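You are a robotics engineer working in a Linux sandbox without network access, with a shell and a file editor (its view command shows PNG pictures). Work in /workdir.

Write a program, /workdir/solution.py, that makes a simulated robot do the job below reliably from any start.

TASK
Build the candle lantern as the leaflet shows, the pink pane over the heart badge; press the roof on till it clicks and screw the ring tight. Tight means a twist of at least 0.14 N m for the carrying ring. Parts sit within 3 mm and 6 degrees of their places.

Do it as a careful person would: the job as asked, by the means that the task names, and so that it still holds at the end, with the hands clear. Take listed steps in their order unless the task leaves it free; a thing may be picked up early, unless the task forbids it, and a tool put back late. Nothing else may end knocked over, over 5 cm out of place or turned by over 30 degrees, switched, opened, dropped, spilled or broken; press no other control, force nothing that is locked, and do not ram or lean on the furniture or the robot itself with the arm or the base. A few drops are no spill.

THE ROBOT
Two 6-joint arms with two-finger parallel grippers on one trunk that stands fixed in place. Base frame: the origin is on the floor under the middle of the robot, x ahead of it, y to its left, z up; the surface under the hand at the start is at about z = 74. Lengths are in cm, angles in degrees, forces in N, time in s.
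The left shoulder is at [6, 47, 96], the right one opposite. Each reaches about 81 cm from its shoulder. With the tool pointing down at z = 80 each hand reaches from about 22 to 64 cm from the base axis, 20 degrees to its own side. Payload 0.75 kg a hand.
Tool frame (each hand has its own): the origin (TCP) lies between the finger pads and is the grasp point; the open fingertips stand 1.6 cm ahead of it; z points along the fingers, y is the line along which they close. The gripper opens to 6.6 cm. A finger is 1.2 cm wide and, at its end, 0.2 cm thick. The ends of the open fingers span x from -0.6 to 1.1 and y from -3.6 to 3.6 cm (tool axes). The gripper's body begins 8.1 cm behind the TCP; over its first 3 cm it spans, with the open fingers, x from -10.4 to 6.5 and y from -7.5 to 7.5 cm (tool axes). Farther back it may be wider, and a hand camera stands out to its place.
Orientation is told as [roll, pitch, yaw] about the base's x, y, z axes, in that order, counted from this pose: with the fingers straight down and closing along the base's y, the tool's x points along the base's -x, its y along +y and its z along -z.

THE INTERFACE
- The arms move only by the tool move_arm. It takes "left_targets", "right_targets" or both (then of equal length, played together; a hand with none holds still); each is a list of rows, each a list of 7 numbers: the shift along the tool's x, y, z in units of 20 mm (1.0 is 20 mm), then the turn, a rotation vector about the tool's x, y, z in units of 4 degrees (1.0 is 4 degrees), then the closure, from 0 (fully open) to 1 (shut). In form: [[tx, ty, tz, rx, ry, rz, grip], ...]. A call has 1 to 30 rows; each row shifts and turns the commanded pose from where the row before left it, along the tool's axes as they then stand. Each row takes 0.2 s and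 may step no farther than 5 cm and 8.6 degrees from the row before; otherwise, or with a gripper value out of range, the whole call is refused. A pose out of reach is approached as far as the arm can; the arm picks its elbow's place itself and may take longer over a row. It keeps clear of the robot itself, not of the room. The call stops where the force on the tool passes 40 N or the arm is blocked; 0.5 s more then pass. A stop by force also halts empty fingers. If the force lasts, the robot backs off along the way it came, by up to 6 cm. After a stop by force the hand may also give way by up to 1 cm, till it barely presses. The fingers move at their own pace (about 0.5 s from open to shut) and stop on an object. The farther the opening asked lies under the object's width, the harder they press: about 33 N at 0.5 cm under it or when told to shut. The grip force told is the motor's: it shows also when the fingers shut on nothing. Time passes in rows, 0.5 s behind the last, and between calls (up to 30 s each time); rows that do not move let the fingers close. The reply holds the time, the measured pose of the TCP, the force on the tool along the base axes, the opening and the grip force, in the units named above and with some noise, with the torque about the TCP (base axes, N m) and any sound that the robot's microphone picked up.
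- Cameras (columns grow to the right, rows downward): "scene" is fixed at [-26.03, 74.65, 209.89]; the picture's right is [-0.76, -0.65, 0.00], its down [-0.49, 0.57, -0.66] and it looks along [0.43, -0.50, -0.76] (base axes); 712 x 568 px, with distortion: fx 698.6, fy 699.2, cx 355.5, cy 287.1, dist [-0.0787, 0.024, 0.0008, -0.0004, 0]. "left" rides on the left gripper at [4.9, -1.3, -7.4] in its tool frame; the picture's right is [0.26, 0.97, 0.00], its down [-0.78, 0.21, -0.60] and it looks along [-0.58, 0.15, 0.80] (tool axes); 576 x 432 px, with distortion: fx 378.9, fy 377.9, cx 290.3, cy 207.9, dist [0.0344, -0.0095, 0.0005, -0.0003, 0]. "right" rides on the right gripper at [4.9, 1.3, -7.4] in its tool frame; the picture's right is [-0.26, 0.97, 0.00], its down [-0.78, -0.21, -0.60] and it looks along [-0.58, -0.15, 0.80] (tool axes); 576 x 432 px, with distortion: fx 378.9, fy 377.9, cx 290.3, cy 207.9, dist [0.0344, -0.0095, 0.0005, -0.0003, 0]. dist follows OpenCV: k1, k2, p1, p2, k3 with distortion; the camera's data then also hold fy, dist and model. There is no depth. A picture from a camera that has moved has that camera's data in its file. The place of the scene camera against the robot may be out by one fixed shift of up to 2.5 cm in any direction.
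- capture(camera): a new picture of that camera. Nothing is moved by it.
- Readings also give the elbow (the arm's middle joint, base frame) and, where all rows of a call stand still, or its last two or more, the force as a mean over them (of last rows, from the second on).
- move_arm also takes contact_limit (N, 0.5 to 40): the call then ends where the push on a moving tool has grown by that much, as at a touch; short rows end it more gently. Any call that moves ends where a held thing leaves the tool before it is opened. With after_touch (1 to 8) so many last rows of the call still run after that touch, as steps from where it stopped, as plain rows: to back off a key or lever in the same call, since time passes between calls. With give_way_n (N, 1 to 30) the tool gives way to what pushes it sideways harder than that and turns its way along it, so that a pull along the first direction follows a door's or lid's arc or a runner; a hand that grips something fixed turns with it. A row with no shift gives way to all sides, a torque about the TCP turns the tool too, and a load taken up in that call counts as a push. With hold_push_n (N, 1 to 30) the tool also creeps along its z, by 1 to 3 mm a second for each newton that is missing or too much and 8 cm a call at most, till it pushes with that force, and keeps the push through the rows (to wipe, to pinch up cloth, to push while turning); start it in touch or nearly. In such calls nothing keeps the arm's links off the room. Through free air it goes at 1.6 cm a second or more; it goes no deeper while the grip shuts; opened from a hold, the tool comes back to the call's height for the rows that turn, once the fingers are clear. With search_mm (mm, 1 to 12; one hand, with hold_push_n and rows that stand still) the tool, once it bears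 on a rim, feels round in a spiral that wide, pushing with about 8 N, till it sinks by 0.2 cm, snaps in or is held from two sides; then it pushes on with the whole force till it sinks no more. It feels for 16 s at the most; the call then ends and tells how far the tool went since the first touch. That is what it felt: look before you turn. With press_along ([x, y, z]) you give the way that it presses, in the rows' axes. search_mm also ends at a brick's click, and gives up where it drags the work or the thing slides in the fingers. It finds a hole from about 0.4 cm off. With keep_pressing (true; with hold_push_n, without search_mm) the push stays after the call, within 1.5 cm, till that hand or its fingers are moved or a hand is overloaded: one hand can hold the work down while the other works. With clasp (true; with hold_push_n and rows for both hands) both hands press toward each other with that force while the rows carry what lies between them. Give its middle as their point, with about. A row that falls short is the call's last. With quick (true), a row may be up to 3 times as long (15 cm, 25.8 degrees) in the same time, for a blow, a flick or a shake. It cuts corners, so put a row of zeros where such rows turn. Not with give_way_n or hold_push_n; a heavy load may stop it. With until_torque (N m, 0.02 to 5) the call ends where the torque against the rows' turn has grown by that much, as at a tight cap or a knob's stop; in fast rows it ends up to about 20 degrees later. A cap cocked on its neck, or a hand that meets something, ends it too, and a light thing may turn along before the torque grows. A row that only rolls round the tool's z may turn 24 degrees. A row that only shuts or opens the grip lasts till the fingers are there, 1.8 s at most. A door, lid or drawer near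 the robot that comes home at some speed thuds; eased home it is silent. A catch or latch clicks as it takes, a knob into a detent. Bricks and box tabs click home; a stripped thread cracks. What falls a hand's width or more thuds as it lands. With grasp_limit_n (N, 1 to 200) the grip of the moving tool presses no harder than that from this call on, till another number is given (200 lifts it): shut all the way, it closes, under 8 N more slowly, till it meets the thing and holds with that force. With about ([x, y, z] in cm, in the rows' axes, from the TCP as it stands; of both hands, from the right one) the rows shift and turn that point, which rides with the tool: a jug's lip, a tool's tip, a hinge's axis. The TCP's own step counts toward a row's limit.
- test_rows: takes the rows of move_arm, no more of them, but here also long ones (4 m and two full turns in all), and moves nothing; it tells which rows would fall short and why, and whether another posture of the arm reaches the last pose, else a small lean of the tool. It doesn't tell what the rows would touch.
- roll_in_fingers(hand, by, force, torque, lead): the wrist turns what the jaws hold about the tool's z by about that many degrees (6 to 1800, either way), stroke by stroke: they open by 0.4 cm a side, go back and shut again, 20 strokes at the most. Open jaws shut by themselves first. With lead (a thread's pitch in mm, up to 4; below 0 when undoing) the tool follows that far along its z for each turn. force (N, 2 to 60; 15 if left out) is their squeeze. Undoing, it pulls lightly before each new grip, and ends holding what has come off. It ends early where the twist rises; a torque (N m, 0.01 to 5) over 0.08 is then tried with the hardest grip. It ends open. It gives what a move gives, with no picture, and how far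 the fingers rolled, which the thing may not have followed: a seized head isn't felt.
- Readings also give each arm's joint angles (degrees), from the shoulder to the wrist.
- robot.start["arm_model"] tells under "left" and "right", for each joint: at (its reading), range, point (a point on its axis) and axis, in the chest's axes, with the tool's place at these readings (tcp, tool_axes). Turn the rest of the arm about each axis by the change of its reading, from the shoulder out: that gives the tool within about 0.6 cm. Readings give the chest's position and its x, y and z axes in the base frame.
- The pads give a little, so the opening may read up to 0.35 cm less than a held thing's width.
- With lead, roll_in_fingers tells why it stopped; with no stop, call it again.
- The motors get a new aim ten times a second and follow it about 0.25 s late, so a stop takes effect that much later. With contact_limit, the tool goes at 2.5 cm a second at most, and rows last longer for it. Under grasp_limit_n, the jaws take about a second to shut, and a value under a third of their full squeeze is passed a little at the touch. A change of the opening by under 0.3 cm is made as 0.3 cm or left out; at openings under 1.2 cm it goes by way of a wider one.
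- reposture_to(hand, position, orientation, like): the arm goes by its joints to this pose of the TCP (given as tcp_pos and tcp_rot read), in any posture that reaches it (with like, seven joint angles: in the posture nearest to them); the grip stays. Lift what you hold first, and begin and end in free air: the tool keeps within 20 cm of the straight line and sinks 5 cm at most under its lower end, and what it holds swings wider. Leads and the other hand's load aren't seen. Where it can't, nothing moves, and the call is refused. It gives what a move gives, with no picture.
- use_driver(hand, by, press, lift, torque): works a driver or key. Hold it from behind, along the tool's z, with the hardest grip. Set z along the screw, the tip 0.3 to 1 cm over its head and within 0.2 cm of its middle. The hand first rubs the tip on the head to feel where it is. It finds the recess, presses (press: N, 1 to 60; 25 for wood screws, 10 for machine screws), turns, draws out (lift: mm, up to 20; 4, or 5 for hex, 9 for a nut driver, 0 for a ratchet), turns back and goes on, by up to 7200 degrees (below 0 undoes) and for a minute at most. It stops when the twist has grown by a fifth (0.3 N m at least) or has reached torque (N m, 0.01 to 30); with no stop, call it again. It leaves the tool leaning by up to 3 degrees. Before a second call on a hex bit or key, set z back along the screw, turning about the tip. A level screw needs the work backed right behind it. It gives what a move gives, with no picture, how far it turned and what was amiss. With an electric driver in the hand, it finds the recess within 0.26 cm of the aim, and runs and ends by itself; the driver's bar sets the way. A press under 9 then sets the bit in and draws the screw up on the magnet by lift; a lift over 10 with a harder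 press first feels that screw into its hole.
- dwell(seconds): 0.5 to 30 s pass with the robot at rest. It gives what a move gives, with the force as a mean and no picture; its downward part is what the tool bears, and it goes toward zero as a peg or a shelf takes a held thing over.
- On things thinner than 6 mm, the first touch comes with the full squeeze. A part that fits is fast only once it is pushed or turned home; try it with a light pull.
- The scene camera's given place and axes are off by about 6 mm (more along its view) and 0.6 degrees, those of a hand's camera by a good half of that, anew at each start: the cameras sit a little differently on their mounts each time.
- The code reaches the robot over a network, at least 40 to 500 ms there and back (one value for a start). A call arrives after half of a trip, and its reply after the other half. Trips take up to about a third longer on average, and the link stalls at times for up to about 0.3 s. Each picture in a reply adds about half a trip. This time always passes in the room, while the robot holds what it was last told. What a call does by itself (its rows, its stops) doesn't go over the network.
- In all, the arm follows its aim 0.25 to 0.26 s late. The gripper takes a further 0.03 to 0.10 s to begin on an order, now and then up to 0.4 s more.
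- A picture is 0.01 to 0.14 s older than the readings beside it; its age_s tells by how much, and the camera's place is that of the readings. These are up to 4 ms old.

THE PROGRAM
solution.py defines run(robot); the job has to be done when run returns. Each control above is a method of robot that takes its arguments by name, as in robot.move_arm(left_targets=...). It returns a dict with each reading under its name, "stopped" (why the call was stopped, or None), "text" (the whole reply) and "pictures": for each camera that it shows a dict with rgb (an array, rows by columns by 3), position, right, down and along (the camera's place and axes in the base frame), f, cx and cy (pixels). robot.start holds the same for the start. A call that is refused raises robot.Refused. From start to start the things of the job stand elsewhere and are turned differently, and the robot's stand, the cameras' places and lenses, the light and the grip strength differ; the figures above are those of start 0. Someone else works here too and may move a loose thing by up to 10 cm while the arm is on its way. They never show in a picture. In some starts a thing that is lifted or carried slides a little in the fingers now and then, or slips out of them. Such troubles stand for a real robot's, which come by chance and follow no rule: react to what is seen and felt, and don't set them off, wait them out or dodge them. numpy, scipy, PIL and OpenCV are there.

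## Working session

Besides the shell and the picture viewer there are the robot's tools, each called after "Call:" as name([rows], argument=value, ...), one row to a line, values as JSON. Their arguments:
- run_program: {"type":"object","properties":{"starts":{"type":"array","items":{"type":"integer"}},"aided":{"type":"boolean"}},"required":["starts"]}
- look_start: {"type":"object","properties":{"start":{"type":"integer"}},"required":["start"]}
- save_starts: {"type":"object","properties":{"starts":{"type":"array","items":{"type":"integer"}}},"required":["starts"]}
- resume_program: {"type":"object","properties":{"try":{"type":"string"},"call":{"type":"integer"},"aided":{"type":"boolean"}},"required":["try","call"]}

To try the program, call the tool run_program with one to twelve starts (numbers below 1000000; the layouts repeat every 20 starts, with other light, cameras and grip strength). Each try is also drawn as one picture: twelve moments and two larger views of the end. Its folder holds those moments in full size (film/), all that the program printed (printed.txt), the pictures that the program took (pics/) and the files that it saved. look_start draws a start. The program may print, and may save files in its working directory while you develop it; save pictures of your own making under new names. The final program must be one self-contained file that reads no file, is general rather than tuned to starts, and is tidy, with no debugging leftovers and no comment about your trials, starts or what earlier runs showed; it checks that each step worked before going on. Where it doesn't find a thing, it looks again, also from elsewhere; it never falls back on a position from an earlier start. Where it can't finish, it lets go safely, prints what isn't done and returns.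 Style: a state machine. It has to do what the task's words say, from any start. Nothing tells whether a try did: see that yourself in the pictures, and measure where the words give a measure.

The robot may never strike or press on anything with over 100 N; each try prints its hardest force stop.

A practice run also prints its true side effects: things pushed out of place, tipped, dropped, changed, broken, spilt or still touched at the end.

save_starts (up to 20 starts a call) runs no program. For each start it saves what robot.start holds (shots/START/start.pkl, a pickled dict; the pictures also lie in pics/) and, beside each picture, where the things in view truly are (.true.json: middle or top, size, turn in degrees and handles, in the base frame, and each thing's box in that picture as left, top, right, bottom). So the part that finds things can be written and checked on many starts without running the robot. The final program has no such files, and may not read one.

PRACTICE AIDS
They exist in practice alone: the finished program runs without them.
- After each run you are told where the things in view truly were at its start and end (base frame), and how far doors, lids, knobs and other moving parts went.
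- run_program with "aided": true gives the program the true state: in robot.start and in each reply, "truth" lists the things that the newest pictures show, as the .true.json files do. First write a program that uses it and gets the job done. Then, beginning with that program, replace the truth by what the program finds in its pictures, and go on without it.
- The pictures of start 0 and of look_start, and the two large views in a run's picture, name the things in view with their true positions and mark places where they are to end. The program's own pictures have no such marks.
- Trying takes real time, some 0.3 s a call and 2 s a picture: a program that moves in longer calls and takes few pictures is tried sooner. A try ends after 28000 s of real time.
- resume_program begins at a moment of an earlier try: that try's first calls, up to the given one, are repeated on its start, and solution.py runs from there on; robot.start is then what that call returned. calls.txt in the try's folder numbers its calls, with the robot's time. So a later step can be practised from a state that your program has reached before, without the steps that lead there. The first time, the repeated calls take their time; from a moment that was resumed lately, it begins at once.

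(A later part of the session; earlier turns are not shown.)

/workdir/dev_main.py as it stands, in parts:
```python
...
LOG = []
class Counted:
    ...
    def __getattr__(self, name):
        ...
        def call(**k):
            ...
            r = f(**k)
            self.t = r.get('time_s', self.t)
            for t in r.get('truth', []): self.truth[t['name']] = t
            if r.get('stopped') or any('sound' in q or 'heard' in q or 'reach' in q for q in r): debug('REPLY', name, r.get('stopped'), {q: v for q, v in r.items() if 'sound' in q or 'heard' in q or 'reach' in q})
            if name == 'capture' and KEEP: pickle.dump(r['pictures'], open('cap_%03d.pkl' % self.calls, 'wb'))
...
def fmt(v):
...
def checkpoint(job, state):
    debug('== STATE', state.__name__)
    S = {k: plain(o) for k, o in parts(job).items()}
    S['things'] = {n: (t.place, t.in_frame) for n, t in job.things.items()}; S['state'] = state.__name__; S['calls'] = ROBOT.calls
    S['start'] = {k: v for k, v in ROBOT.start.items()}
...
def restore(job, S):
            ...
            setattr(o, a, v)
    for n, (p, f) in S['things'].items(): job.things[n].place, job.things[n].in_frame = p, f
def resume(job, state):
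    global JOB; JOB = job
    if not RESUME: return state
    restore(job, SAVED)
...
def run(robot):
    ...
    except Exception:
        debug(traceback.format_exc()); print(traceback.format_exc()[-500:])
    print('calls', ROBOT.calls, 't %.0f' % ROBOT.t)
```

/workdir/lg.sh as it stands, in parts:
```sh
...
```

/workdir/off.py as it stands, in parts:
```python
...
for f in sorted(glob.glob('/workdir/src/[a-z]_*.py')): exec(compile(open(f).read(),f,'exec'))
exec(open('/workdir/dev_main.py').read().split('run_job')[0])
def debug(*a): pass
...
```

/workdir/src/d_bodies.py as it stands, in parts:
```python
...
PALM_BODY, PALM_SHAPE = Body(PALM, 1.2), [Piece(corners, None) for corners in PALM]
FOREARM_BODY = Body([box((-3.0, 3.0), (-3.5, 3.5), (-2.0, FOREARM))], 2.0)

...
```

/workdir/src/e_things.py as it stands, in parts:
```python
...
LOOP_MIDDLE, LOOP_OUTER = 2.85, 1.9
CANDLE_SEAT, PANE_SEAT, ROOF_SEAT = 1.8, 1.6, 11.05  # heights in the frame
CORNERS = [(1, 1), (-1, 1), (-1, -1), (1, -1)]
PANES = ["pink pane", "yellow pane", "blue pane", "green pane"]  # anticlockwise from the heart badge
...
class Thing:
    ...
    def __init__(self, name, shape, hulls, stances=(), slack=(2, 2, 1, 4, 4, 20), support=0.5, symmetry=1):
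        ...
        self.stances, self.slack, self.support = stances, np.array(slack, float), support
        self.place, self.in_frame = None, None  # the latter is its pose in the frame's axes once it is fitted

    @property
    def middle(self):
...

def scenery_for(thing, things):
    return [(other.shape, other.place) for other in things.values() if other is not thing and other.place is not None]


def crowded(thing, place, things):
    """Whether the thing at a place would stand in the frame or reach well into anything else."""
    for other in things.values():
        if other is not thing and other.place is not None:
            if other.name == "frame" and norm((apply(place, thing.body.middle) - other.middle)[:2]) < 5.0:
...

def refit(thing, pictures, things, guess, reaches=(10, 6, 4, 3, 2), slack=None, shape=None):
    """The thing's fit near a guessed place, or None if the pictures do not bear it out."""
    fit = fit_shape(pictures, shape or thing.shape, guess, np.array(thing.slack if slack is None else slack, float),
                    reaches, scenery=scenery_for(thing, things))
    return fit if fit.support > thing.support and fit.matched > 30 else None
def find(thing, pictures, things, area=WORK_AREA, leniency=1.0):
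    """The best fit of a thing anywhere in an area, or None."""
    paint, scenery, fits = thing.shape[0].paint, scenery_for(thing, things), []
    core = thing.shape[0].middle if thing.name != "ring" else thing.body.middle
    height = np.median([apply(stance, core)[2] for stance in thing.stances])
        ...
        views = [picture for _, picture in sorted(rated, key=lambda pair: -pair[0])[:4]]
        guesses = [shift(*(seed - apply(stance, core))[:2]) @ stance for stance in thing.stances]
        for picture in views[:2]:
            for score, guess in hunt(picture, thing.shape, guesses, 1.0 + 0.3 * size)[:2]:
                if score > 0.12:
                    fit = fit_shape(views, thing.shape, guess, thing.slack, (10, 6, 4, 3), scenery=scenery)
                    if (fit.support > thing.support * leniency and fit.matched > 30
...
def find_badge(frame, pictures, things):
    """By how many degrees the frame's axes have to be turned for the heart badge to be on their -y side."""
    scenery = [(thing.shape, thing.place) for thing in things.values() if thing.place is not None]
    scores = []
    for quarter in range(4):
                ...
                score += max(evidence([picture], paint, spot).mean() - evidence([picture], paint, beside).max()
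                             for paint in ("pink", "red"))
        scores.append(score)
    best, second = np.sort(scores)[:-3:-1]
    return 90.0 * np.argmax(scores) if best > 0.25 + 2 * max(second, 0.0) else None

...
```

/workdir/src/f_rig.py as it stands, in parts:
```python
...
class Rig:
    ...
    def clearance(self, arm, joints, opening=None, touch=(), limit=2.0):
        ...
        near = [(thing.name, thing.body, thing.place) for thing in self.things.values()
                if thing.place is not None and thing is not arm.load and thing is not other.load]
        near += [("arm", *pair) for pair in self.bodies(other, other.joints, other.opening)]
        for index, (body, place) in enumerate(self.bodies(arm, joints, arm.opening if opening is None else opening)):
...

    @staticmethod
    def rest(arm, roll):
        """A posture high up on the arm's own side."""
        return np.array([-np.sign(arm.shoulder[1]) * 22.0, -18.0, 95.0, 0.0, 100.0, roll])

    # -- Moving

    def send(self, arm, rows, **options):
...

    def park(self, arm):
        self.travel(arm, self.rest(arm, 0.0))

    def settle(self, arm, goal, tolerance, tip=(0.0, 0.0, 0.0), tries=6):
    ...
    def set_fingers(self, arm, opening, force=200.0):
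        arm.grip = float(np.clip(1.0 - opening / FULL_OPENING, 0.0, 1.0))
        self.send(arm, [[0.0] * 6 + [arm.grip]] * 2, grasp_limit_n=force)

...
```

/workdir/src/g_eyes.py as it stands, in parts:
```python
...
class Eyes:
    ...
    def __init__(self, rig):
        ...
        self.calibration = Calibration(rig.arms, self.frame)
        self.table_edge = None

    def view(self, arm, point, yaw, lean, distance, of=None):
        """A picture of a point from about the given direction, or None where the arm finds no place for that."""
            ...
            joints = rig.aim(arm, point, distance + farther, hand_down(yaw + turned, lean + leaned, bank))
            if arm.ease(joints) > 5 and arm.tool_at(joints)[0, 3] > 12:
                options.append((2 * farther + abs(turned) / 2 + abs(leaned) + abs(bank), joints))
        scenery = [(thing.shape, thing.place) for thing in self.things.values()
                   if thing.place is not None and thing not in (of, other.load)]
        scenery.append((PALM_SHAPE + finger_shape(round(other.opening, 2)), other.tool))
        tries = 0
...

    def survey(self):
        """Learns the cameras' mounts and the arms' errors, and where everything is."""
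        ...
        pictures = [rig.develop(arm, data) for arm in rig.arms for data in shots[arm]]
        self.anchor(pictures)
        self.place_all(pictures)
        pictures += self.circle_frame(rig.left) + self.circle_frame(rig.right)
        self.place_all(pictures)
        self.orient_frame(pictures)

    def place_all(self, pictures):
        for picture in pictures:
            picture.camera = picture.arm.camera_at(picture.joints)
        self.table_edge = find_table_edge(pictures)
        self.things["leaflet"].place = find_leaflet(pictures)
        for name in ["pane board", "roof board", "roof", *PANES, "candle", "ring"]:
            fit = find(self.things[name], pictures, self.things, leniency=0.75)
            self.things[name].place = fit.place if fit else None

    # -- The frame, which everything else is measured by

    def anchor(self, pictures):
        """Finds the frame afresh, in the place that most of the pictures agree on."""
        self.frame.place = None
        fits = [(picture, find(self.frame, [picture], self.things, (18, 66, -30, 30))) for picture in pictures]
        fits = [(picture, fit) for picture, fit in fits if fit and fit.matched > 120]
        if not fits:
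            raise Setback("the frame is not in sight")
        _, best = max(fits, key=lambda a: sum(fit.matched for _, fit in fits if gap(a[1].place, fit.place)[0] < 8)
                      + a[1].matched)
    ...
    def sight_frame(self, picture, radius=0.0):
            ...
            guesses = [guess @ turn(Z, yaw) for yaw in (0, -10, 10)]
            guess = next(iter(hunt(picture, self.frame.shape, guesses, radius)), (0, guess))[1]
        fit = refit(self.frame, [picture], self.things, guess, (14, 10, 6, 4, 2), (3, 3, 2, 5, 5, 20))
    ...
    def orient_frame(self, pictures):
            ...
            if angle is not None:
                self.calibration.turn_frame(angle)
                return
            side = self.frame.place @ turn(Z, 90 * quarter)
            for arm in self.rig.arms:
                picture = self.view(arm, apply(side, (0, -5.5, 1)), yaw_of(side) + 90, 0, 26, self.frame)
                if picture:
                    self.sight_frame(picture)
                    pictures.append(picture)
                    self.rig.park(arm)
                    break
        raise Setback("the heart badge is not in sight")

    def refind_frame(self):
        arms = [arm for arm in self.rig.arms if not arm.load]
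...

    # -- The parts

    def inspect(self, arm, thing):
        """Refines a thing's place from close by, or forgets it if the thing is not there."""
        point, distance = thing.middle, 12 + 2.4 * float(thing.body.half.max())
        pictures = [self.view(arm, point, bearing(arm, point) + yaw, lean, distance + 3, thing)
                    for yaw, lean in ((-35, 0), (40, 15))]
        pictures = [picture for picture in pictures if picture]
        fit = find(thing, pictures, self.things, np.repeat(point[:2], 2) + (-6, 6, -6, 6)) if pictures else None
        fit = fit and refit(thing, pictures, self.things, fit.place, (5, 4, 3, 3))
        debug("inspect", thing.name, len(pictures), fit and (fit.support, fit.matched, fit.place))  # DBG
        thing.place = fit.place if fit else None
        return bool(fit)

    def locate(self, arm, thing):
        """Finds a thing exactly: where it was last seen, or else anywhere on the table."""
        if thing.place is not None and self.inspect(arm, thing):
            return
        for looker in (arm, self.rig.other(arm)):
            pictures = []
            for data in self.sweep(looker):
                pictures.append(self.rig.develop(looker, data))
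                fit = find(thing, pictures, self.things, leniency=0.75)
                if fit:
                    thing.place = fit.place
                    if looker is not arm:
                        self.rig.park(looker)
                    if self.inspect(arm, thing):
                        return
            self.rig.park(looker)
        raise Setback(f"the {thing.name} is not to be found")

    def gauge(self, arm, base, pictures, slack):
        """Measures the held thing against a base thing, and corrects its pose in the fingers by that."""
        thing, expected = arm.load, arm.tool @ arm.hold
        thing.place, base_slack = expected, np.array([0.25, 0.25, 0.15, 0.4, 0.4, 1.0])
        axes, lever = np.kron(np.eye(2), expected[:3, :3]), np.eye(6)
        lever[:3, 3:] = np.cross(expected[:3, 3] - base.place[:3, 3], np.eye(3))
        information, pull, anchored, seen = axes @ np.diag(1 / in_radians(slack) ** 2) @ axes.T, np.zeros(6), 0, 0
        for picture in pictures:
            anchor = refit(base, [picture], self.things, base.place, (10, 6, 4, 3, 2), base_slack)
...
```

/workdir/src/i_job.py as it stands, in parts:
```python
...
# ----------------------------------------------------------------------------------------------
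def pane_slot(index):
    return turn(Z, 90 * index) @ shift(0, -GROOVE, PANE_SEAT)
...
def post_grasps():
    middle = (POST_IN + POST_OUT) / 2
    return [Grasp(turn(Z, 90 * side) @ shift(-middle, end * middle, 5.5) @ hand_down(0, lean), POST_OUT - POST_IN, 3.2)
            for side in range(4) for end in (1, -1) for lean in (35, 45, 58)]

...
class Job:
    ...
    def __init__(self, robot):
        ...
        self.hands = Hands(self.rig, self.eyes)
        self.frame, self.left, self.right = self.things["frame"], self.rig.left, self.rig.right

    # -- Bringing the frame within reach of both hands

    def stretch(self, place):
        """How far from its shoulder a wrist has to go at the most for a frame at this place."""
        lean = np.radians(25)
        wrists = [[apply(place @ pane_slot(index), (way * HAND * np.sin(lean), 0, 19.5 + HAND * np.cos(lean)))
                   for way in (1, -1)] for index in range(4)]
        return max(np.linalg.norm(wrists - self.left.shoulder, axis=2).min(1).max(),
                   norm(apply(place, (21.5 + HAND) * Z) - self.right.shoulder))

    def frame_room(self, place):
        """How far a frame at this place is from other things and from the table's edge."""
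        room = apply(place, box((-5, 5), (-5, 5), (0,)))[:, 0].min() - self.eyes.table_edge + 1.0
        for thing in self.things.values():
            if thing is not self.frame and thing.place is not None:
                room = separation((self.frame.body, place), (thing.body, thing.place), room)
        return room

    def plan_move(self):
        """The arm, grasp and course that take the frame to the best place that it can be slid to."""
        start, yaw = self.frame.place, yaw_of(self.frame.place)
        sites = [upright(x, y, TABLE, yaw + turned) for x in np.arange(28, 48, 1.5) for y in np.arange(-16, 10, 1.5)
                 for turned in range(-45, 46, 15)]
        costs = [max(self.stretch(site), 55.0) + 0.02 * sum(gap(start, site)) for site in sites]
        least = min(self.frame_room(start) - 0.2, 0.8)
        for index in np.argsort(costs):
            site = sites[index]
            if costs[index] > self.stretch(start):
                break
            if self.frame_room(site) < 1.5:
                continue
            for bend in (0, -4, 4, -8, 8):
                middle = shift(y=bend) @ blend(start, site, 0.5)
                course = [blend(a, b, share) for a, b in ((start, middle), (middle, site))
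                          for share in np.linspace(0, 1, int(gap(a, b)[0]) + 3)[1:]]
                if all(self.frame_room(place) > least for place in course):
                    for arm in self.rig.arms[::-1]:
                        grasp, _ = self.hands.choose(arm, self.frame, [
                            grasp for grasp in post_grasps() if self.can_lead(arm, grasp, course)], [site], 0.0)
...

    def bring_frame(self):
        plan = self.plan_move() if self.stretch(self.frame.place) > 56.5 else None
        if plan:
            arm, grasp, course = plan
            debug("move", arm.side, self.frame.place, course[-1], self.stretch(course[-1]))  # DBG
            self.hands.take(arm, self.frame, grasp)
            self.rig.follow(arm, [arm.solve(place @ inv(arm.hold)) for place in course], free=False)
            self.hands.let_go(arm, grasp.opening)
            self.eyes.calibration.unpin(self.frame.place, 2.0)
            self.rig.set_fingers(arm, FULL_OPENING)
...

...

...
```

View /workdir/v/a.png

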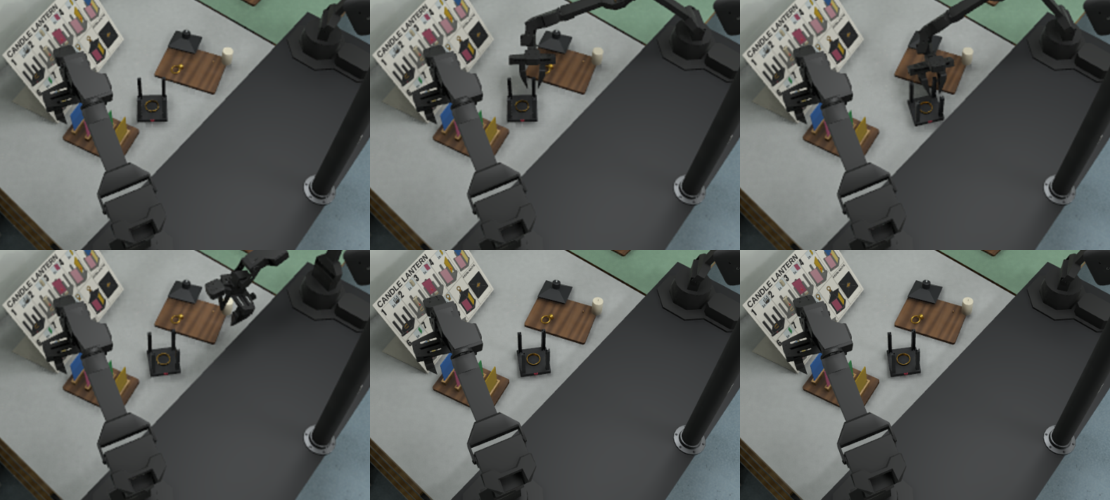

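```bash
cd /workdir && cat > p2.py <<'E'
from off import *
# replay the route after letting go in start 0
job=load_state('runs/011_start0/state_38.pkl'); arm,g,course=job.plan_move(); rig=job.rig
job.frame.place=course[-1]; arm.joints=arm.solve(course[-1]@g.tool@shift(z=-5)); arm.opening=6.59
import json
d=load_pic(sorted(glob.glob('runs/011_start0/pics/*right.png'))[-3]); goal=joints_for(arm.shoulder, camera_pose(d) @ inv(arm.nominal_mount))
way=rig.route(arm,goal); print(arm.joints,way)
a=arm.joints
for b in way:
    print([round(rig.clearance(arm,j,limit=9),1) for j in arm.sweep(a,b)]); a=b
E
python p2.py
cat > probe4.py <<'E'

def run(robot):
    rig=Rig(robot,{}); arm=rig.right; rig.park(rig.left); rig.park(arm)
    for name,ori,z in(('vert',hand_down(60),84),('vert',hand_down(60),100),('lean+x',hand_down(0,40),80),('lean+x',hand_down(0,40),96),('vert-x',hand_down(150),90)):
      o=''
      for y in(-30,-20,-12,-5,2):
        start=arm.command; rows=[]
        xs=list(np.arange(42,0,-1.5)); cur=start
        for x in xs:
            g=shift(x,y,z)@ori; st=inv(cur)@g; cur=g
            rows.append([*(st[:3,3]/2).tolist(),*(np.degrees(rotvec(st))/4).tolist(),0.])
        t=robot.test_rows(right_targets=rows)['text']
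        import re
        m=re.search(r"row (\d+): the arm would meet the robot",t)
        o+=' y%d:%s'%(y,'%.1f'%xs[int(m[1])-1] if m else '-')
        open('t.txt','a').write(t+'\n')
      print(name,z,o)
E
cat src/[a-f]_*.py probe4.py > solution.py
```

```text
[  41.91   36.83   86.27   38.07   72.41 -120.31] [array([  41.91,   29.73,   81.93,   36.44,   81.79, -113.54]), array([ 65.4 ,  -0.85, 115.09,   1.49,  51.9 ,   2.99])]
[2.4, 2.4, 4.0]
[3.8, 3.8, 3.8, 3.8, 3.9, 4.1, 4.3, 4.5, 4.8, 5.1, 5.4, 5.7, 6.0, 6.5, 6.8, 7.2]
```

Call:
run_program(starts=[6])

```text
start 6: the program ran to its end; ended at 18 s after 27 calls; force stops 0; side effects: none; picture: runs/012_start6/film.png
truly, at the start (base frame, cm): lantern frame middle [45.8, -1.4, 79.9], turned 99.0 degrees; cream lantern candle middle [35.3, -33.4, 75.9], turned 0.0 degrees; pink pane middle [42.6, 21.5, 80.3], turned -114.0 degrees; yellow pane middle [33.5, 25.7, 80.3], turned -114.0 degrees; blue pane middle [47.1, 19.5, 80.3], turned -114.0 degrees; green pane middle [38.0, 23.6, 80.3], turned -114.0 degrees; lantern roof middle [53.6, -26.8, 78.0], turned 148.0 degrees; carrying ring middle [42.5, -15.1, 75.9], turned 31.0 degrees; pane board middle [40.3, 22.6, 75.5], turned -114.0 degrees; roof board middle [43.7, -19.5, 75.0], turned -89.0 degrees
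truly, at the end (base frame, cm): lantern frame middle [45.8, -1.4, 79.9], turned 99.0 degrees; cream lantern candle middle [35.3, -33.4, 75.9], turned 0.0 degrees; pink pane middle [42.6, 21.5, 80.3], turned -114.0 degrees; yellow pane middle [33.5, 25.7, 80.3], turned -114.0 degrees; blue pane middle [47.1, 19.5, 80.3], turned -114.0 degrees; green pane middle [38.0, 23.6, 80.3], turned -114.0 degrees; lantern roof middle [53.6, -26.8, 78.0], turned 148.0 degrees; pane board middle [40.3, 22.6, 75.5], turned -114.0 degrees; roof board middle [43.7, -19.5, 75.0], turned -89.0 degrees
vert 84  y-30:19.5 y-20:19.5 y-12:19.5 y-5:19.5 y2:-
vert 100  y-30:- y-20:- y-12:- y-5:- y2:-
lean+x 80  y-30:27.0 y-20:27.0 y-12:27.0 y-5:27.0 y2:27.0
lean+x 96  y-30:- y-20:- y-12:- y-5:- y2:-
vert-x 90  y-30:- y-20:- y-12:- y-5:- y2:-
```

```bash
cd /workdir && cat > probe4.py <<'E'

def run(robot):
    import re,pickle
    rig=Rig(robot,{}); arm=rig.right; rig.park(rig.left); rig.park(arm); out=[]
    for yaw,lean,bank in((0,0,0),(90,0,0),(170,0,0),(45,0,0),(0,45,0),(90,45,0),(170,-40,0),(90,0,30),(90,-20,-20)):
      ori=hand_down(yaw,lean,bank)
      for kind,v in(('x',76),('x',80),('z',10),('z',18)):
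        cur=arm.command; rows=[]
        G=[shift(x,-18,v)@ori for x in np.linspace(36,10,30)] if kind=='x' else [shift(v,-18,z)@ori for z in np.linspace(98,76,30)]
        for g in G:
            st=inv(cur)@g; cur=g
            rows.append([*(st[:3,3]/2).tolist(),*(np.degrees(rotvec(st))/4).tolist(),0.])
        t=robot.test_rows(right_targets=rows)['text']
        m=re.search(r"row (\d+): the arm would meet the robot",t)
        if m and int(m[1])>1: out.append((yaw,lean,bank,kind,v,G[int(m[1])-1]))
    pickle.dump((out,arm.shoulder),open('b.pkl','wb')); print(len(out))
E
cat src/[a-f]_*.py probe4.py > solution.py
```

```text
(no output)
```

Call:
run_program(starts=[8])

```text
start 8: the program ran to its end; ended at 8 s after 38 calls; force stops 0; side effects: none; picture: runs/013_start8/film.png
truly, at the start (base frame, cm): lantern frame middle [38.9, -0.8, 79.9], turned -31.0 degrees; cream lantern candle middle [28.8, -9.2, 75.9], turned -174.0 degrees; pink pane middle [43.7, 20.6, 80.3], turned -73.0 degrees; yellow pane middle [34.1, 17.7, 80.3], turned -73.0 degrees; blue pane middle [48.5, 22.0, 80.3], turned -73.0 degrees; green pane middle [38.9, 19.1, 80.3], turned -73.0 degrees; lantern roof middle [41.8, -20.7, 78.3], turned -52.0 degrees; carrying ring middle [20.0, -24.9, 75.0], turned -173.0 degrees; pane board middle [41.3, 19.8, 75.5], turned -73.0 degrees; roof board middle [32.1, -23.4, 75.0], turned -79.0 degrees; lantern leaflet middle [68.3, -3.8, 87.3], turned -98.0 degrees
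truly, at the end (base frame, cm): lantern frame middle [38.9, -0.8, 79.9], turned -31.0 degrees; cream lantern candle middle [28.8, -9.2, 75.9], turned -174.0 degrees; pink pane middle [43.7, 20.6, 80.3], turned -73.0 degrees; yellow pane middle [34.1, 17.7, 80.3], turned -73.0 degrees; blue pane middle [48.5, 22.0, 80.3], turned -73.0 degrees; green pane middle [38.9, 19.1, 80.3], turned -73.0 degrees; lantern roof middle [41.8, -20.7, 78.3], turned -52.0 degrees; carrying ring middle [20.0, -24.9, 75.0], turned -173.0 degrees; roof board middle [32.1, -23.4, 75.0], turned -79.0 degrees; pane board middle [41.3, 19.8, 75.5], turned -73.0 degrees
36
```

```bash
cd /workdir && cat > p2.py <<'E'
from off import *
out,sh=pickle.load(open('runs/013_start8/b.pkl','rb'))
B=Body([box((-30,15),(-60,60),(40,83.3))],1.)
for yaw,lean,bank,kind,v,g in out:
    ch=links(sh,joints_for(sh,g))
    print(yaw,lean,bank,kind,v,g[:3,3].round(1),[round(separation(p,(B,np.eye(4)),9),1) for p in((finger_body(6.6),g),(PALM_BODY,g),(FOREARM_BODY,ch[2]))])
E
python p2.py
```

```text
0 0 0 x 76 [ 19.9 -18.   76. ] [2.2, -0.7, 8.2]
0 0 0 x 80 [ 19. -18.  80.] [1.6, 3.3, 9]
0 0 0 z 10 [ 10.  -18.   84.3] [-0.6, 7.6, 9]
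0 0 0 z 18 [ 18.  -18.   84.3] [1.7, 7.6, 9]
90 0 0 x 76 [ 22.6 -18.   76. ] [2.0, 0.5, 8.0]
90 0 0 x 80 [ 22.6 -18.   80. ] [2.0, 4.5, 9]
90 0 0 z 10 [ 10.  -18.   84.3] [-0.6, 7.6, 9]
90 0 0 z 18 [ 18.  -18.   84.3] [-0.5, 7.6, 9]
170 0 0 x 76 [ 20.8 -18.   76. ] [2.2, 0.7, 8.3]
170 0 0 x 80 [ 19.9 -18.   80. ] [1.6, 4.5, 9]
170 0 0 z 10 [ 10.  -18.   84.3] [-0.6, 7.6, 9]
170 0 0 z 18 [ 18.  -18.   84.3] [1.3, 7.6, 9]
45 0 0 x 76 [ 22.6 -18.   76. ] [1.6, 0.5, 8.0]
45 0 0 x 80 [ 21.7 -18.   80. ] [1.0, 3.3, 9]
45 0 0 z 10 [ 10.  -18.   84.3] [-0.6, 7.6, 9]
45 0 0 z 18 [ 18.  -18.   84.3] [-0.1, 7.6, 9]
0 45 0 x 76 [ 28.8 -18.   76. ] [6.8, 1.1, 4.8]
0 45 0 x 80 [ 27. -18.  80.] [5.0, -0.1, 7.4]
0 45 0 z 10 [ 10.  -18.   84.3] [-0.7, 1.0, 9]
0 45 0 z 18 [ 18.  -18.   83.6] [0.5, 0.3, 9]
90 45 0 x 76 [ 24.3 -18.   76. ] [2.7, 1.8, 5.7]
90 45 0 x 80 [ 22.6 -18.   80. ] [1.4, 0.1, 8.2]
90 45 0 z 10 [ 10.  -18.   84.3] [-0.7, 1.0, 9]
90 45 0 z 18 [ 18.  -18.   84.3] [-0.5, 0.8, 9]
170 -40 0 x 76 [ 33.3 -18.   76. ] [7.9, 1.1, 5.0]
170 -40 0 x 80 [ 33.3 -18.   80. ] [8.8, 1.1, 7.5]
170 -40 0 z 10 [ 10.  -18.   84.3] [-0.6, 0.4, 9]
170 -40 0 z 18 [ 18.  -18.   83.6] [0.5, -0.3, 9]
90 0 30 x 76 [ 27.9 -18.   76. ] [4.0, 0.9, 6.7]
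90 0 30 x 80 [ 27. -18.  80.] [3.1, 1.1, 9]
90 0 30 z 10 [ 10.  -18.   85.9] [-0.6, 5.6, 9]
90 0 30 z 18 [ 18.  -18.   85.9] [0.1, 5.6, 9]
90 -20 -20 x 76 [ 20.8 -18.   76. ] [1.9, 1.2, 7.9]
90 -20 -20 x 80 [ 20.8 -18.   80. ] [1.7, 4.1, 9]
90 -20 -20 z 10 [ 10.  -18.   85.1] [-0.9, 3.5, 9]
90 -20 -20 z 18 [ 18.  -18.   82.8] [-0.8, 3.8, 9]
```

```bash
cd /workdir
python - <<'E'
s=open('src/d_bodies.py').read()
s=s.replace('''FOREARM_BODY =''','''STAND_BODY = Body([box((0.0, 17.2), (-60.0, 60.0), (70.0, 84.3))], 1.0)
FOREARM_BODY =''')
open('src/d_bodies.py','w').write(s)

s=open('src/f_rig.py').read()
s=s.replace('''        near += [("arm", *pair)''','''        near += [("stand", STAND_BODY, np.eye(4))]
        near += [("arm", *pair)''')
s=s.replace("if thing.place is not None and thing is not arm.load and thing is not other.load]","if thing.place is not None and thing not in (arm.load, other.load)]")
open('src/f_rig.py','w').write(s)

s=open('src/e_things.py').read()
s=s.replace('''        self.place, self.in_frame = None, None  # the latter is its pose in the frame's axes once it is fitted

''','''        self.holder, self.outfit = None, []  # what it is fitted to, and the pieces of what is fitted to it
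        self.place = None

    @property
    def place(self):
        if self.holder is None:
            return self.own_place
        return None if self.holder.place is None else self.holder.place @ self.own_place

    @place.setter
    def place(self, place):
        self.own_place = place if self.holder is None else inv(self.holder.place) @ place

    def fit_to(self, holder, place):
        self.holder, self.place = holder, place
        holder.outfit = holder.outfit + [piece.moved(self.own_place, None) for piece in self.shape]

''')
s=s.replace('''    return [(other.shape, other.place) for other in things.values() if other is not thing and other.place is not None]
''','''    return [(other.shape, other.place) for other in others_than(thing, things)]
''')
s=s.replace('''def scenery_for(thing, things):''','''def others_than(thing, things):
    """The known things apart from one, and from what is fitted to it."""
    return [other for other in things.values() if other.place is not None and thing not in (other, other.holder)]


def scenery_for(thing, things):''')
a=s.index('    for other in things.values():\n        if other is not thing and'); b=s.index('def refit')
s=s[:a]+'''    for other in others_than(thing, things):
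        if other.name == "frame" and norm((apply(place, thing.body.middle) - other.middle)[:2]) < 5.0:
            return True
        if separation((thing.body, place), (other.body, other.place), 0.0) < -1.0:
            return True
        if "board" in thing.name and "board" in other.name and gap(place, other.place)[0] < 12.0:
            return True
    return False


'''+s[b:]
s=s.replace('''    fit = fit_shape(pictures, shape or thing.shape, guess, np.array(thing.slack if slack is None else slack, float),
                    reaches, scenery=scenery_for(thing, things))''','''    fit = fit_shape(pictures, shape or thing.shape + thing.outfit, guess,
                    np.array(thing.slack if slack is None else slack, float), reaches, scenery=scenery_for(thing, things))''')
s=s.replace('''    paint, scenery, fits = thing.shape[0].paint, scenery_for(thing, things), []
''','''    shape, paint, scenery, fits = thing.shape + thing.outfit, thing.shape[0].paint, scenery_for(thing, things), []
    ways = [stance @ turn(Z, yaw) for stance in thing.stances for yaw in range(0, 360 if thing.outfit else 1, 90)]
''')
s=s.replace("guesses = [shift(*(seed - apply(stance, core))[:2]) @ stance for stance in thing.stances]","guesses = [shift(*(seed - apply(stance, core))[:2]) @ stance for stance in ways]")
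s=s.replace("hunt(picture, thing.shape, guesses, 1.0","hunt(picture, shape, guesses, 1.0").replace("fit = fit_shape(views, thing.shape, guess","fit = fit_shape(views, shape, guess")
s=s.replace('''    scenery = [(thing.shape, thing.place) for thing in things.values() if thing.place is not None]
    scores = []''','''    scenery, scores = scenery_for(frame, things) + [(frame.shape, frame.place)], []''')
s=s.replace('''                             for paint in ("pink", "red"))
''','''                             for paint in ("pink", "red"))
                if things[PANES[0]].holder:
                    score += evidence([picture], "pink", apply(side, box((-2, 2), (-GROOVE,), (3, 9)))).min()
''')
open('src/e_things.py','w').write(s)

s=open('src/g_eyes.py').read()
s=s.replace('''        scenery = [(thing.shape, thing.place) for thing in self.things.values()
                   if thing.place is not None and thing not in (of, other.load)]
''','''        scenery = [(thing.shape, thing.place) for thing in others_than(of, self.things) if thing is not other.load]
''')
s=s.replace("def view(self, arm, point, yaw, lean, distance, of=None):","def view(self, arm, point, yaw, lean, distance, of):")
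s=s.replace(" and arm.tool_at(joints)[0, 3] > 12:",":")
a=s.index('        self.anchor(pictures)\n        self.place_all'); b=s.index('    # -- The frame, which')
s=s[:a]+'''        self.anchor(pictures)
        self.place_all(pictures)
        close = self.circle_frame(rig.left) + self.circle_frame(rig.right)
        self.place_all(pictures + close)
        self.orient_frame(close)

    def place_all(self, pictures):
        for picture in pictures:
            picture.camera = picture.arm.camera_at(picture.joints)
        for thing in others_than(self.frame, self.things):
            thing.place = None
        self.table_edge = find_table_edge(pictures)
        self.things["leaflet"].place = find_leaflet(pictures)
        for name in [*PANES, "pane board", *PANES, "roof board", "roof", "candle", "ring"]:
            area = WORK_AREA
            panes = [self.things[pane].middle[:2] for pane in PANES if self.things[pane].place is not None]
            if name == "pane board" and panes:
                area = np.repeat(np.median(panes, axis=0), 2) + (-12, 12, -12, 12)
            fit = find(self.things[name], pictures, self.things, area, 0.75)
            self.things[name].place = fit.place if fit else None
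        debug("all", [(n[:6], t.place) for n, t in self.things.items()], self.table_edge)  # DBG

'''+s[b:]
s=s.replace("guess = next(iter(hunt(picture, self.frame.shape, guesses, radius)), (0, guess))[1]","guess = next(iter(hunt(picture, self.frame.shape + self.frame.outfit, guesses, radius)), (0, guess))[1]")
s=s.replace('''        self.frame.place = None
        fits =''','''        before, self.frame.place = self.frame.place, None
        fits =''')
s=s.replace('''        if not fits:
            raise Setback("the frame is not in sight")''','''        if not fits:
            self.frame.place = before
            raise Setback("the frame is not in sight")''')
s=s.replace('''                if picture:
                    self.sight_frame(picture)
                    pictures.append(picture)
''','''                if picture:
                    if not self.sight_frame(picture):
                        raise Setback("the frame is not where it was")
                    pictures.append(picture)
''')
a=s.index('    def refind_frame'); b=s.index('    # -- The parts')
s=s[:a]+'''    def confirm_frame(self):
        """Makes sure of the frame's place with the free hands, and finds it again if it has been moved."""
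        arms = [arm for arm in self.rig.arms if not arm.load]
        for arm in arms:
            self.rig.set_fingers(arm, FULL_OPENING)
        self.calibration.unpin(self.frame.place, 0.7)
        try:
            pictures = [picture for arm in arms for picture in self.circle_frame(arm, ((0, 15), (70, 0), (-70, 0)))]
        except Setback:
            self.oriented, pictures = False, []
            for arm in arms:
                pictures += [self.rig.develop(arm, data) for data in itertools.islice(self.sweep(arm), 1, 3)]
                self.rig.park(arm)
            self.anchor(pictures)
            pictures = [picture for arm in arms for picture in self.circle_frame(arm, ((0, 15), (70, 0), (-70, 0)))]
        if not self.oriented:
            self.orient_frame(pictures)

'''+s[b:]
s=s.replace('''                self.calibration.turn_frame(angle)
''','''                self.calibration.turn_frame(angle)
                self.oriented = True
''')
s=s.replace("        self.table_edge = None\n","        self.table_edge, self.oriented = None, False\n")
s=s.replace('''            for arm in self.rig.arms:
                picture = self.view(arm, apply(side''','''            for arm in sorted(self.rig.arms, key=lambda arm: abs(wrap(bearing(arm, side[:3, 3]) - yaw_of(side) - 90))):
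                picture = None if arm.load else self.view(arm, apply(side''')
s=s.replace('''        for looker in (arm, self.rig.other(arm)):
''','''        for looker in [each for each in (arm, self.rig.other(arm)) if not each.load]:
''')
open('src/g_eyes.py','w').write(s)

s=open('src/i_job.py').read()
s=s.replace('''        for thing in self.things.values():
            if thing is not self.frame and thing.place is not None:
                room = separation((self.frame.body, place), (thing.body, thing.place), room)
''','''        for thing in others_than(self.frame, self.things):
            room = separation((self.frame.body, place), (thing.body, thing.place), room)
''')
s=s.replace("for arm in self.rig.arms[::-1]:\n","for arm in [arm for arm in self.rig.arms[::-1] if not arm.load]:\n")
s=s.replace("for side in range(4) for end in (1, -1) for lean in (35, 45, 58)]","for side in range(4) for end in (1, -1) for lean in (25, 35, 45, 58)]")
s=s.replace("shift(-middle, end * middle, 5.5) @ hand_down(0, lean), POST_OUT - POST_IN, 3.2)","shift(-middle, end * middle, 6.0) @ hand_down(0, lean), POST_OUT - POST_IN, 3.0)")
a=s.index('    def survey(self):'); b=s.index('    # -- Standing lying parts up')
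s=s[:a]+'''    def bring_frame(self):
        plan, self.site = self.plan_move(), self.frame.place
        if plan is None:
            return self.pick_step
        arm, grasp, course = plan
        debug("move", arm.side, self.frame.place, course[-1], self.stretch(course[-1]))  # DBG
        self.site = course[-1]
        self.hands.take(arm, self.frame, grasp)
        try:
            self.rig.follow(arm, [arm.solve(place @ inv(arm.hold)) for place in course], free=False)
        finally:
            self.hands.let_go(arm, grasp.opening)
        return self.check_frame

'''+s[b:]
s=s.replace('''self.frame, self.left, self.right = self.things["frame"], self.rig.left, self.rig.right
''','''self.frame, self.left, self.right = self.things["frame"], self.rig.left, self.rig.right
        self.site = None  # where the frame was last brought
        self.setbacks = 0

    # -- What comes next

    @property
    def part(self):
        return next((self.things[name] for name in ORDER if self.things[name].holder is None), None)

    def survey(self):
        self.eyes.survey()
        return self.pick_step

    def check_frame(self):
        self.eyes.confirm_frame()
        return self.pick_step

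    def pick_step(self):
        if self.stretch(self.frame.place) > 57.0 and (self.site is None or gap(self.site, self.frame.place)[0] > 2.5):
            return self.bring_frame
        part = self.part
        if part is None:
            return None
        if part not in (self.left.load, self.right.load):
            return self.fetch_part
        return self.fit_pane if part.name in PANES else getattr(self, "fit_" + part.name)

    def recover(self):
        """Gets the hands clear after a setback."""
        for arm in self.rig.arms:
            if arm.load and not self.hands.holds(arm):
                arm.load = None
            self.rig.park(arm)
        return self.survey if self.eyes.table_edge is None else self.check_frame
''')
a=s.index('    # -- The parts')
s=s[:a]+'''    # -- The parts

    def seats(self, part):
        """The places at which a part sits right in the frame."""
        seat = pane_slot(PANES.index(part.name)) if part.name in PANES else shift(z=SEATS[part.name])
        return [self.frame.place @ seat @ twin for twin in part.twins[::6 if part.name == "candle" else 1]]

    def fetch_part(self):
        part, rig = self.part, self.rig
        arm = self.left if part.name in PANES else self.right
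        rig.park(rig.other(arm))
        for each in rig.arms:
            rig.set_fingers(each, FULL_OPENING)
        self.eyes.locate(arm, part)
        if part.name == "candle" and abs(part.place[2, 2]) < 0.9:
            self.eyes.find_wick(arm, part)
            self.raise_part(part, raising_candle_grasps(), moving_candle_grasps(), [np.eye(4)],
                            [shift(z=CANDLE_RADIUS) @ turn(Y, 90) @ shift(z=-CANDLE_HEIGHT / 2)])
            return self.fetch_part
        if part.name == "ring" and part.place[2, 2] < 0.9:
            self.raise_part(part, raising_ring_grasps(), moving_ring_grasps(),
                            [shift(z=abs(tilt) / 55) @ turn(X, tilt) for tilt in (0, -7, 7)],
                            [shift(z=1.22) @ turn(X, 102) @ shift(z=-2.3)])
            return self.fetch_part
        if part.name == "candle":
            part.place = upright(*part.middle[:2], part.middle[2] - CANDLE_HEIGHT / 2)
        grasps = {"candle": candle_grasps, "roof": roof_grasps, "ring": ring_grasps}.get(part.name, pane_grasps)()
        grasp, _ = self.hands.choose(arm, part, grasps, self.seats(part), self.mouth(part) + 1.0)
        if grasp is None:
            raise Setback(f"the {part.name} is out of reach")
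        self.hands.take(arm, part, grasp)
        self.hands.lift(arm, 3.5)
        return self.pick_step

    @staticmethod
    def mouth(part):
        """How high over its seat a part is clear of the lantern."""
        return {"candle": POST_TOP - SEATS["candle"], "roof": 1.5, "ring": 1.0}.get(part.name, POST_TOP - PANE_SEAT)

    def hover(self, arm):
        """Brings the held part over the most convenient of its seats, and returns that."""
        part, height = arm.load, self.mouth(arm.load) + 1.2
        seat = min(self.seats(part), key=lambda seat: strain(arm, [shift(z=z) @ seat @ inv(arm.hold) for z in (0, height)]))
        self.rig.travel(arm, arm.solve(shift(z=height) @ seat @ inv(arm.hold)))
        self.hands.check_hold(arm)
        return seat

    def leave(self, arm, seat):
        part = arm.load
        self.hands.let_go(arm, arm.grasp.opening)
        part.fit_to(self.frame, seat)
        return self.pick_step

    def fit_candle(self):
        arm, hands = self.right, self.hands
        seat = self.hover(arm)
        hands.watch(arm, self.frame, apply(seat, 8.0 * Z), (-35, 25), 28, (0.4, 0.4, 0.4, 3.0, 3.0, 1.0))
        self.rig.glide(arm, shift(z=self.mouth(arm.load)) @ seat @ inv(arm.hold))
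        self.rig.glide(arm, shift(z=2.0) @ seat @ inv(arm.hold), 1.0)
        debug("in", hands.enter(arm, seat, 0.8, 1.0))  # DBG
        debug("seated", hands.sink(arm, seat, -0.5))  # DBG
        return self.leave(arm, seat)

    def fit_pane(self):
        arm, hands, mouth = self.left, self.hands, self.mouth(self.left.load)
        seat = self.hover(arm)
        for _ in range(3):
            hands.watch(arm, self.frame, apply(seat, 9.0 * Z), (-40, 20), 28, (0.4, 0.2, 0.4, 1.0, 4.0, 1.0))
            if hands.enter(arm, seat, mouth, 0.8):
                break
        else:
            raise Setback(f"the {arm.load.name} does not go into its grooves")
        self.rig.glide(arm, shift(z=1.0) @ seat @ inv(arm.hold), 0.8, free=False)
        debug("seated", hands.sink(arm, seat, -0.4))  # DBG
        return self.leave(arm, seat)

    def fit_roof(self):
        arm, hands = self.right, self.hands
        seat = self.hover(arm)
        hands.watch(arm, self.frame, apply(seat, -1.0 * Z), (-35, 25), 28, (0.4, 0.4, 0.4, 4.0, 4.0, 4.0))
        return self.press_roof

    def press_roof(self):
        return None


def run(robot):
    job = Job(robot)
    state = job.survey
    state = resume(job, state)  # DBG
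    while state:
        checkpoint(job, state)  # DBG
        try:
            state = state()
        except Setback as setback:
            debug("SETBACK", setback)  # DBG
            job.setbacks += 1
            state = job.recover if job.setbacks < 6 else None
'''
s=s.replace('''def pane_slot(index):''','''ORDER = ["candle", *PANES, "roof", "ring"]
PANE_SEAT, SEATS = 1.6, {"candle": 1.8, "roof": 11.05, "ring": 11.05 + KNOB_TOP}  # heights in the frame


def pane_slot(index):''')
open('src/i_job.py','w').write(s)
s=open('src/e_things.py').read()
s=s.replace("CANDLE_SEAT, PANE_SEAT, ROOF_SEAT = 1.8, 1.6, 11.05  # heights in the frame\n","")
open('src/e_things.py','w').write(s)

s=open('src/h_hands.py').read()
s=s.replace('''    @staticmethod
    def check_hold(arm):
        if arm.opening < max(arm.grasp.width - 0.6, 0.1):
''','''    @staticmethod
    def holds(arm):
        return arm.opening > max(arm.grasp.width - 0.6, 0.1)

    def check_hold(self, arm):
        if not self.holds(arm):
''')
open('src/h_hands.py','w').write(s)
s=open('src/f_rig.py').read()
s=s.replace('''    def park(self, arm):
        self.travel(arm, self.rest(arm, 0.0))''','''    def park(self, arm):
        if np.abs(arm.joints - self.rest(arm, 0.0)).max() > 4.0:
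            self.travel(arm, self.rest(arm, 0.0))''')
s=s.replace('''        arm.grip = float(np.clip(1.0 - opening / FULL_OPENING, 0.0, 1.0))
''','''        if opening == FULL_OPENING and arm.opening > FULL_OPENING - 0.1:
            return
        arm.grip = float(np.clip(1.0 - opening / FULL_OPENING, 0.0, 1.0))
''')
open('src/f_rig.py','w').write(s)

s=open('dev_main.py').read()
s=s.replace("S['things'] = {n: (t.place, t.in_frame) for n, t in job.things.items()}","S['things'] = {n: (t.place, t.holder and t.holder.name) for n, t in job.things.items()}")
s=s.replace("    for n, (p, f) in S['things'].items(): job.things[n].place, job.things[n].in_frame = p, f\n","    for n, (p, f) in S['things'].items():\n        job.things[n].place = p\n        if isinstance(f, str): job.things[n].fit_to(job.things[f], p)\n")
s=s.replace("    debug('== STATE', state.__name__)\n","    if state.__name__ == 'pick_step': return\n    debug('== STATE', state.__name__)\n")
s=s.replace("            self.t = r.get('time_s', self.t)\n","            self.t = r.get('time_s', self.t)\n            if name != 'capture': LOG.append((self.calls, name, k, {q: v for q, v in r.items() if q != 'pictures'}))\n")
s=s.replace("    print('calls', ROBOT.calls,","    pickle.dump(LOG, open('log.pkl', 'wb'))\n    print('calls', ROBOT.calls,")
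s=s.replace("print(traceback.format_exc()[-500:])","print(traceback.format_exc()[-200:])")
open('dev_main.py','w').write(s)
E
python build.py dev && cat > p2.py <<'E'
from off import *
for s in range(20):
    job=job_for(s); job.eyes.table_edge={0:20.2,2:18.2,4:25,6:24.5,9:29.5,12:18,14:19.5,18:19.8,13:20,8:18}.get(s,25); t0=time.time(); p=job.plan_move()
    print(s,p and '%s %s %.1f'%(p[0].side,fmt(p[2][-1]),job.stretch(p[2][-1])),'%.0fs'%(time.time()-t0),end=' | ',flush=True)
E
python p2.py
```

```text
0 right <28.00 -1.00 74.00 y-123.0 t0.0> 55.3 0s | 1 right <32.50 -1.00 74.00 y166.0 t0.0> 56.5 0s | 2 right <28.00 -1.00 74.00 y80.0 t0.0> 54.9 0s | 3 right <31.00 0.50 74.00 y175.0 t0.0> 57.1 0s | 4 right <32.50 -1.00 74.00 y162.0 t0.0> 56.6 0s | 5 right <32.50 -1.00 74.00 y-20.0 t0.0> 56.6 0s | 6 right <31.00 -1.00 74.00 y84.0 t0.0> 56.3 1s | 7 right <32.50 -1.00 74.00 y-12.0 t0.0> 56.6 0s | 8 right <29.50 0.50 74.00 y-1.0 t0.0> 56.5 0s | 9 right <37.00 -1.00 74.00 y-9.0 t0.0> 58.8 1s | 10 right <32.50 -2.50 74.00 y-17.0 t0.0> 56.5 1s | 11 right <32.50 2.00 74.00 y10.0 t0.0> 59.0 1s | 12 right <28.00 -1.00 74.00 y-107.0 t0.0> 54.6 0s | 13 right <28.00 -1.00 74.00 y82.0 t0.0> 55.2 0s | 14 right <28.00 -1.00 74.00 y61.0 t0.0> 54.7 0s | 15 right <32.50 -1.00 74.00 y162.0 t0.0> 56.6 0s | 16 right <32.50 -1.00 74.00 y161.0 t0.0> 56.5 0s | 17 right <32.50 -1.00 74.00 y-110.0 t0.0> 56.5 0s | 18 right <28.00 -10.00 74.00 y-1.0 t0.0> 64.7 1s | 19 right <31.00 -1.00 74.00 y-6.0 t0.0> 56.3 0s | 
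```

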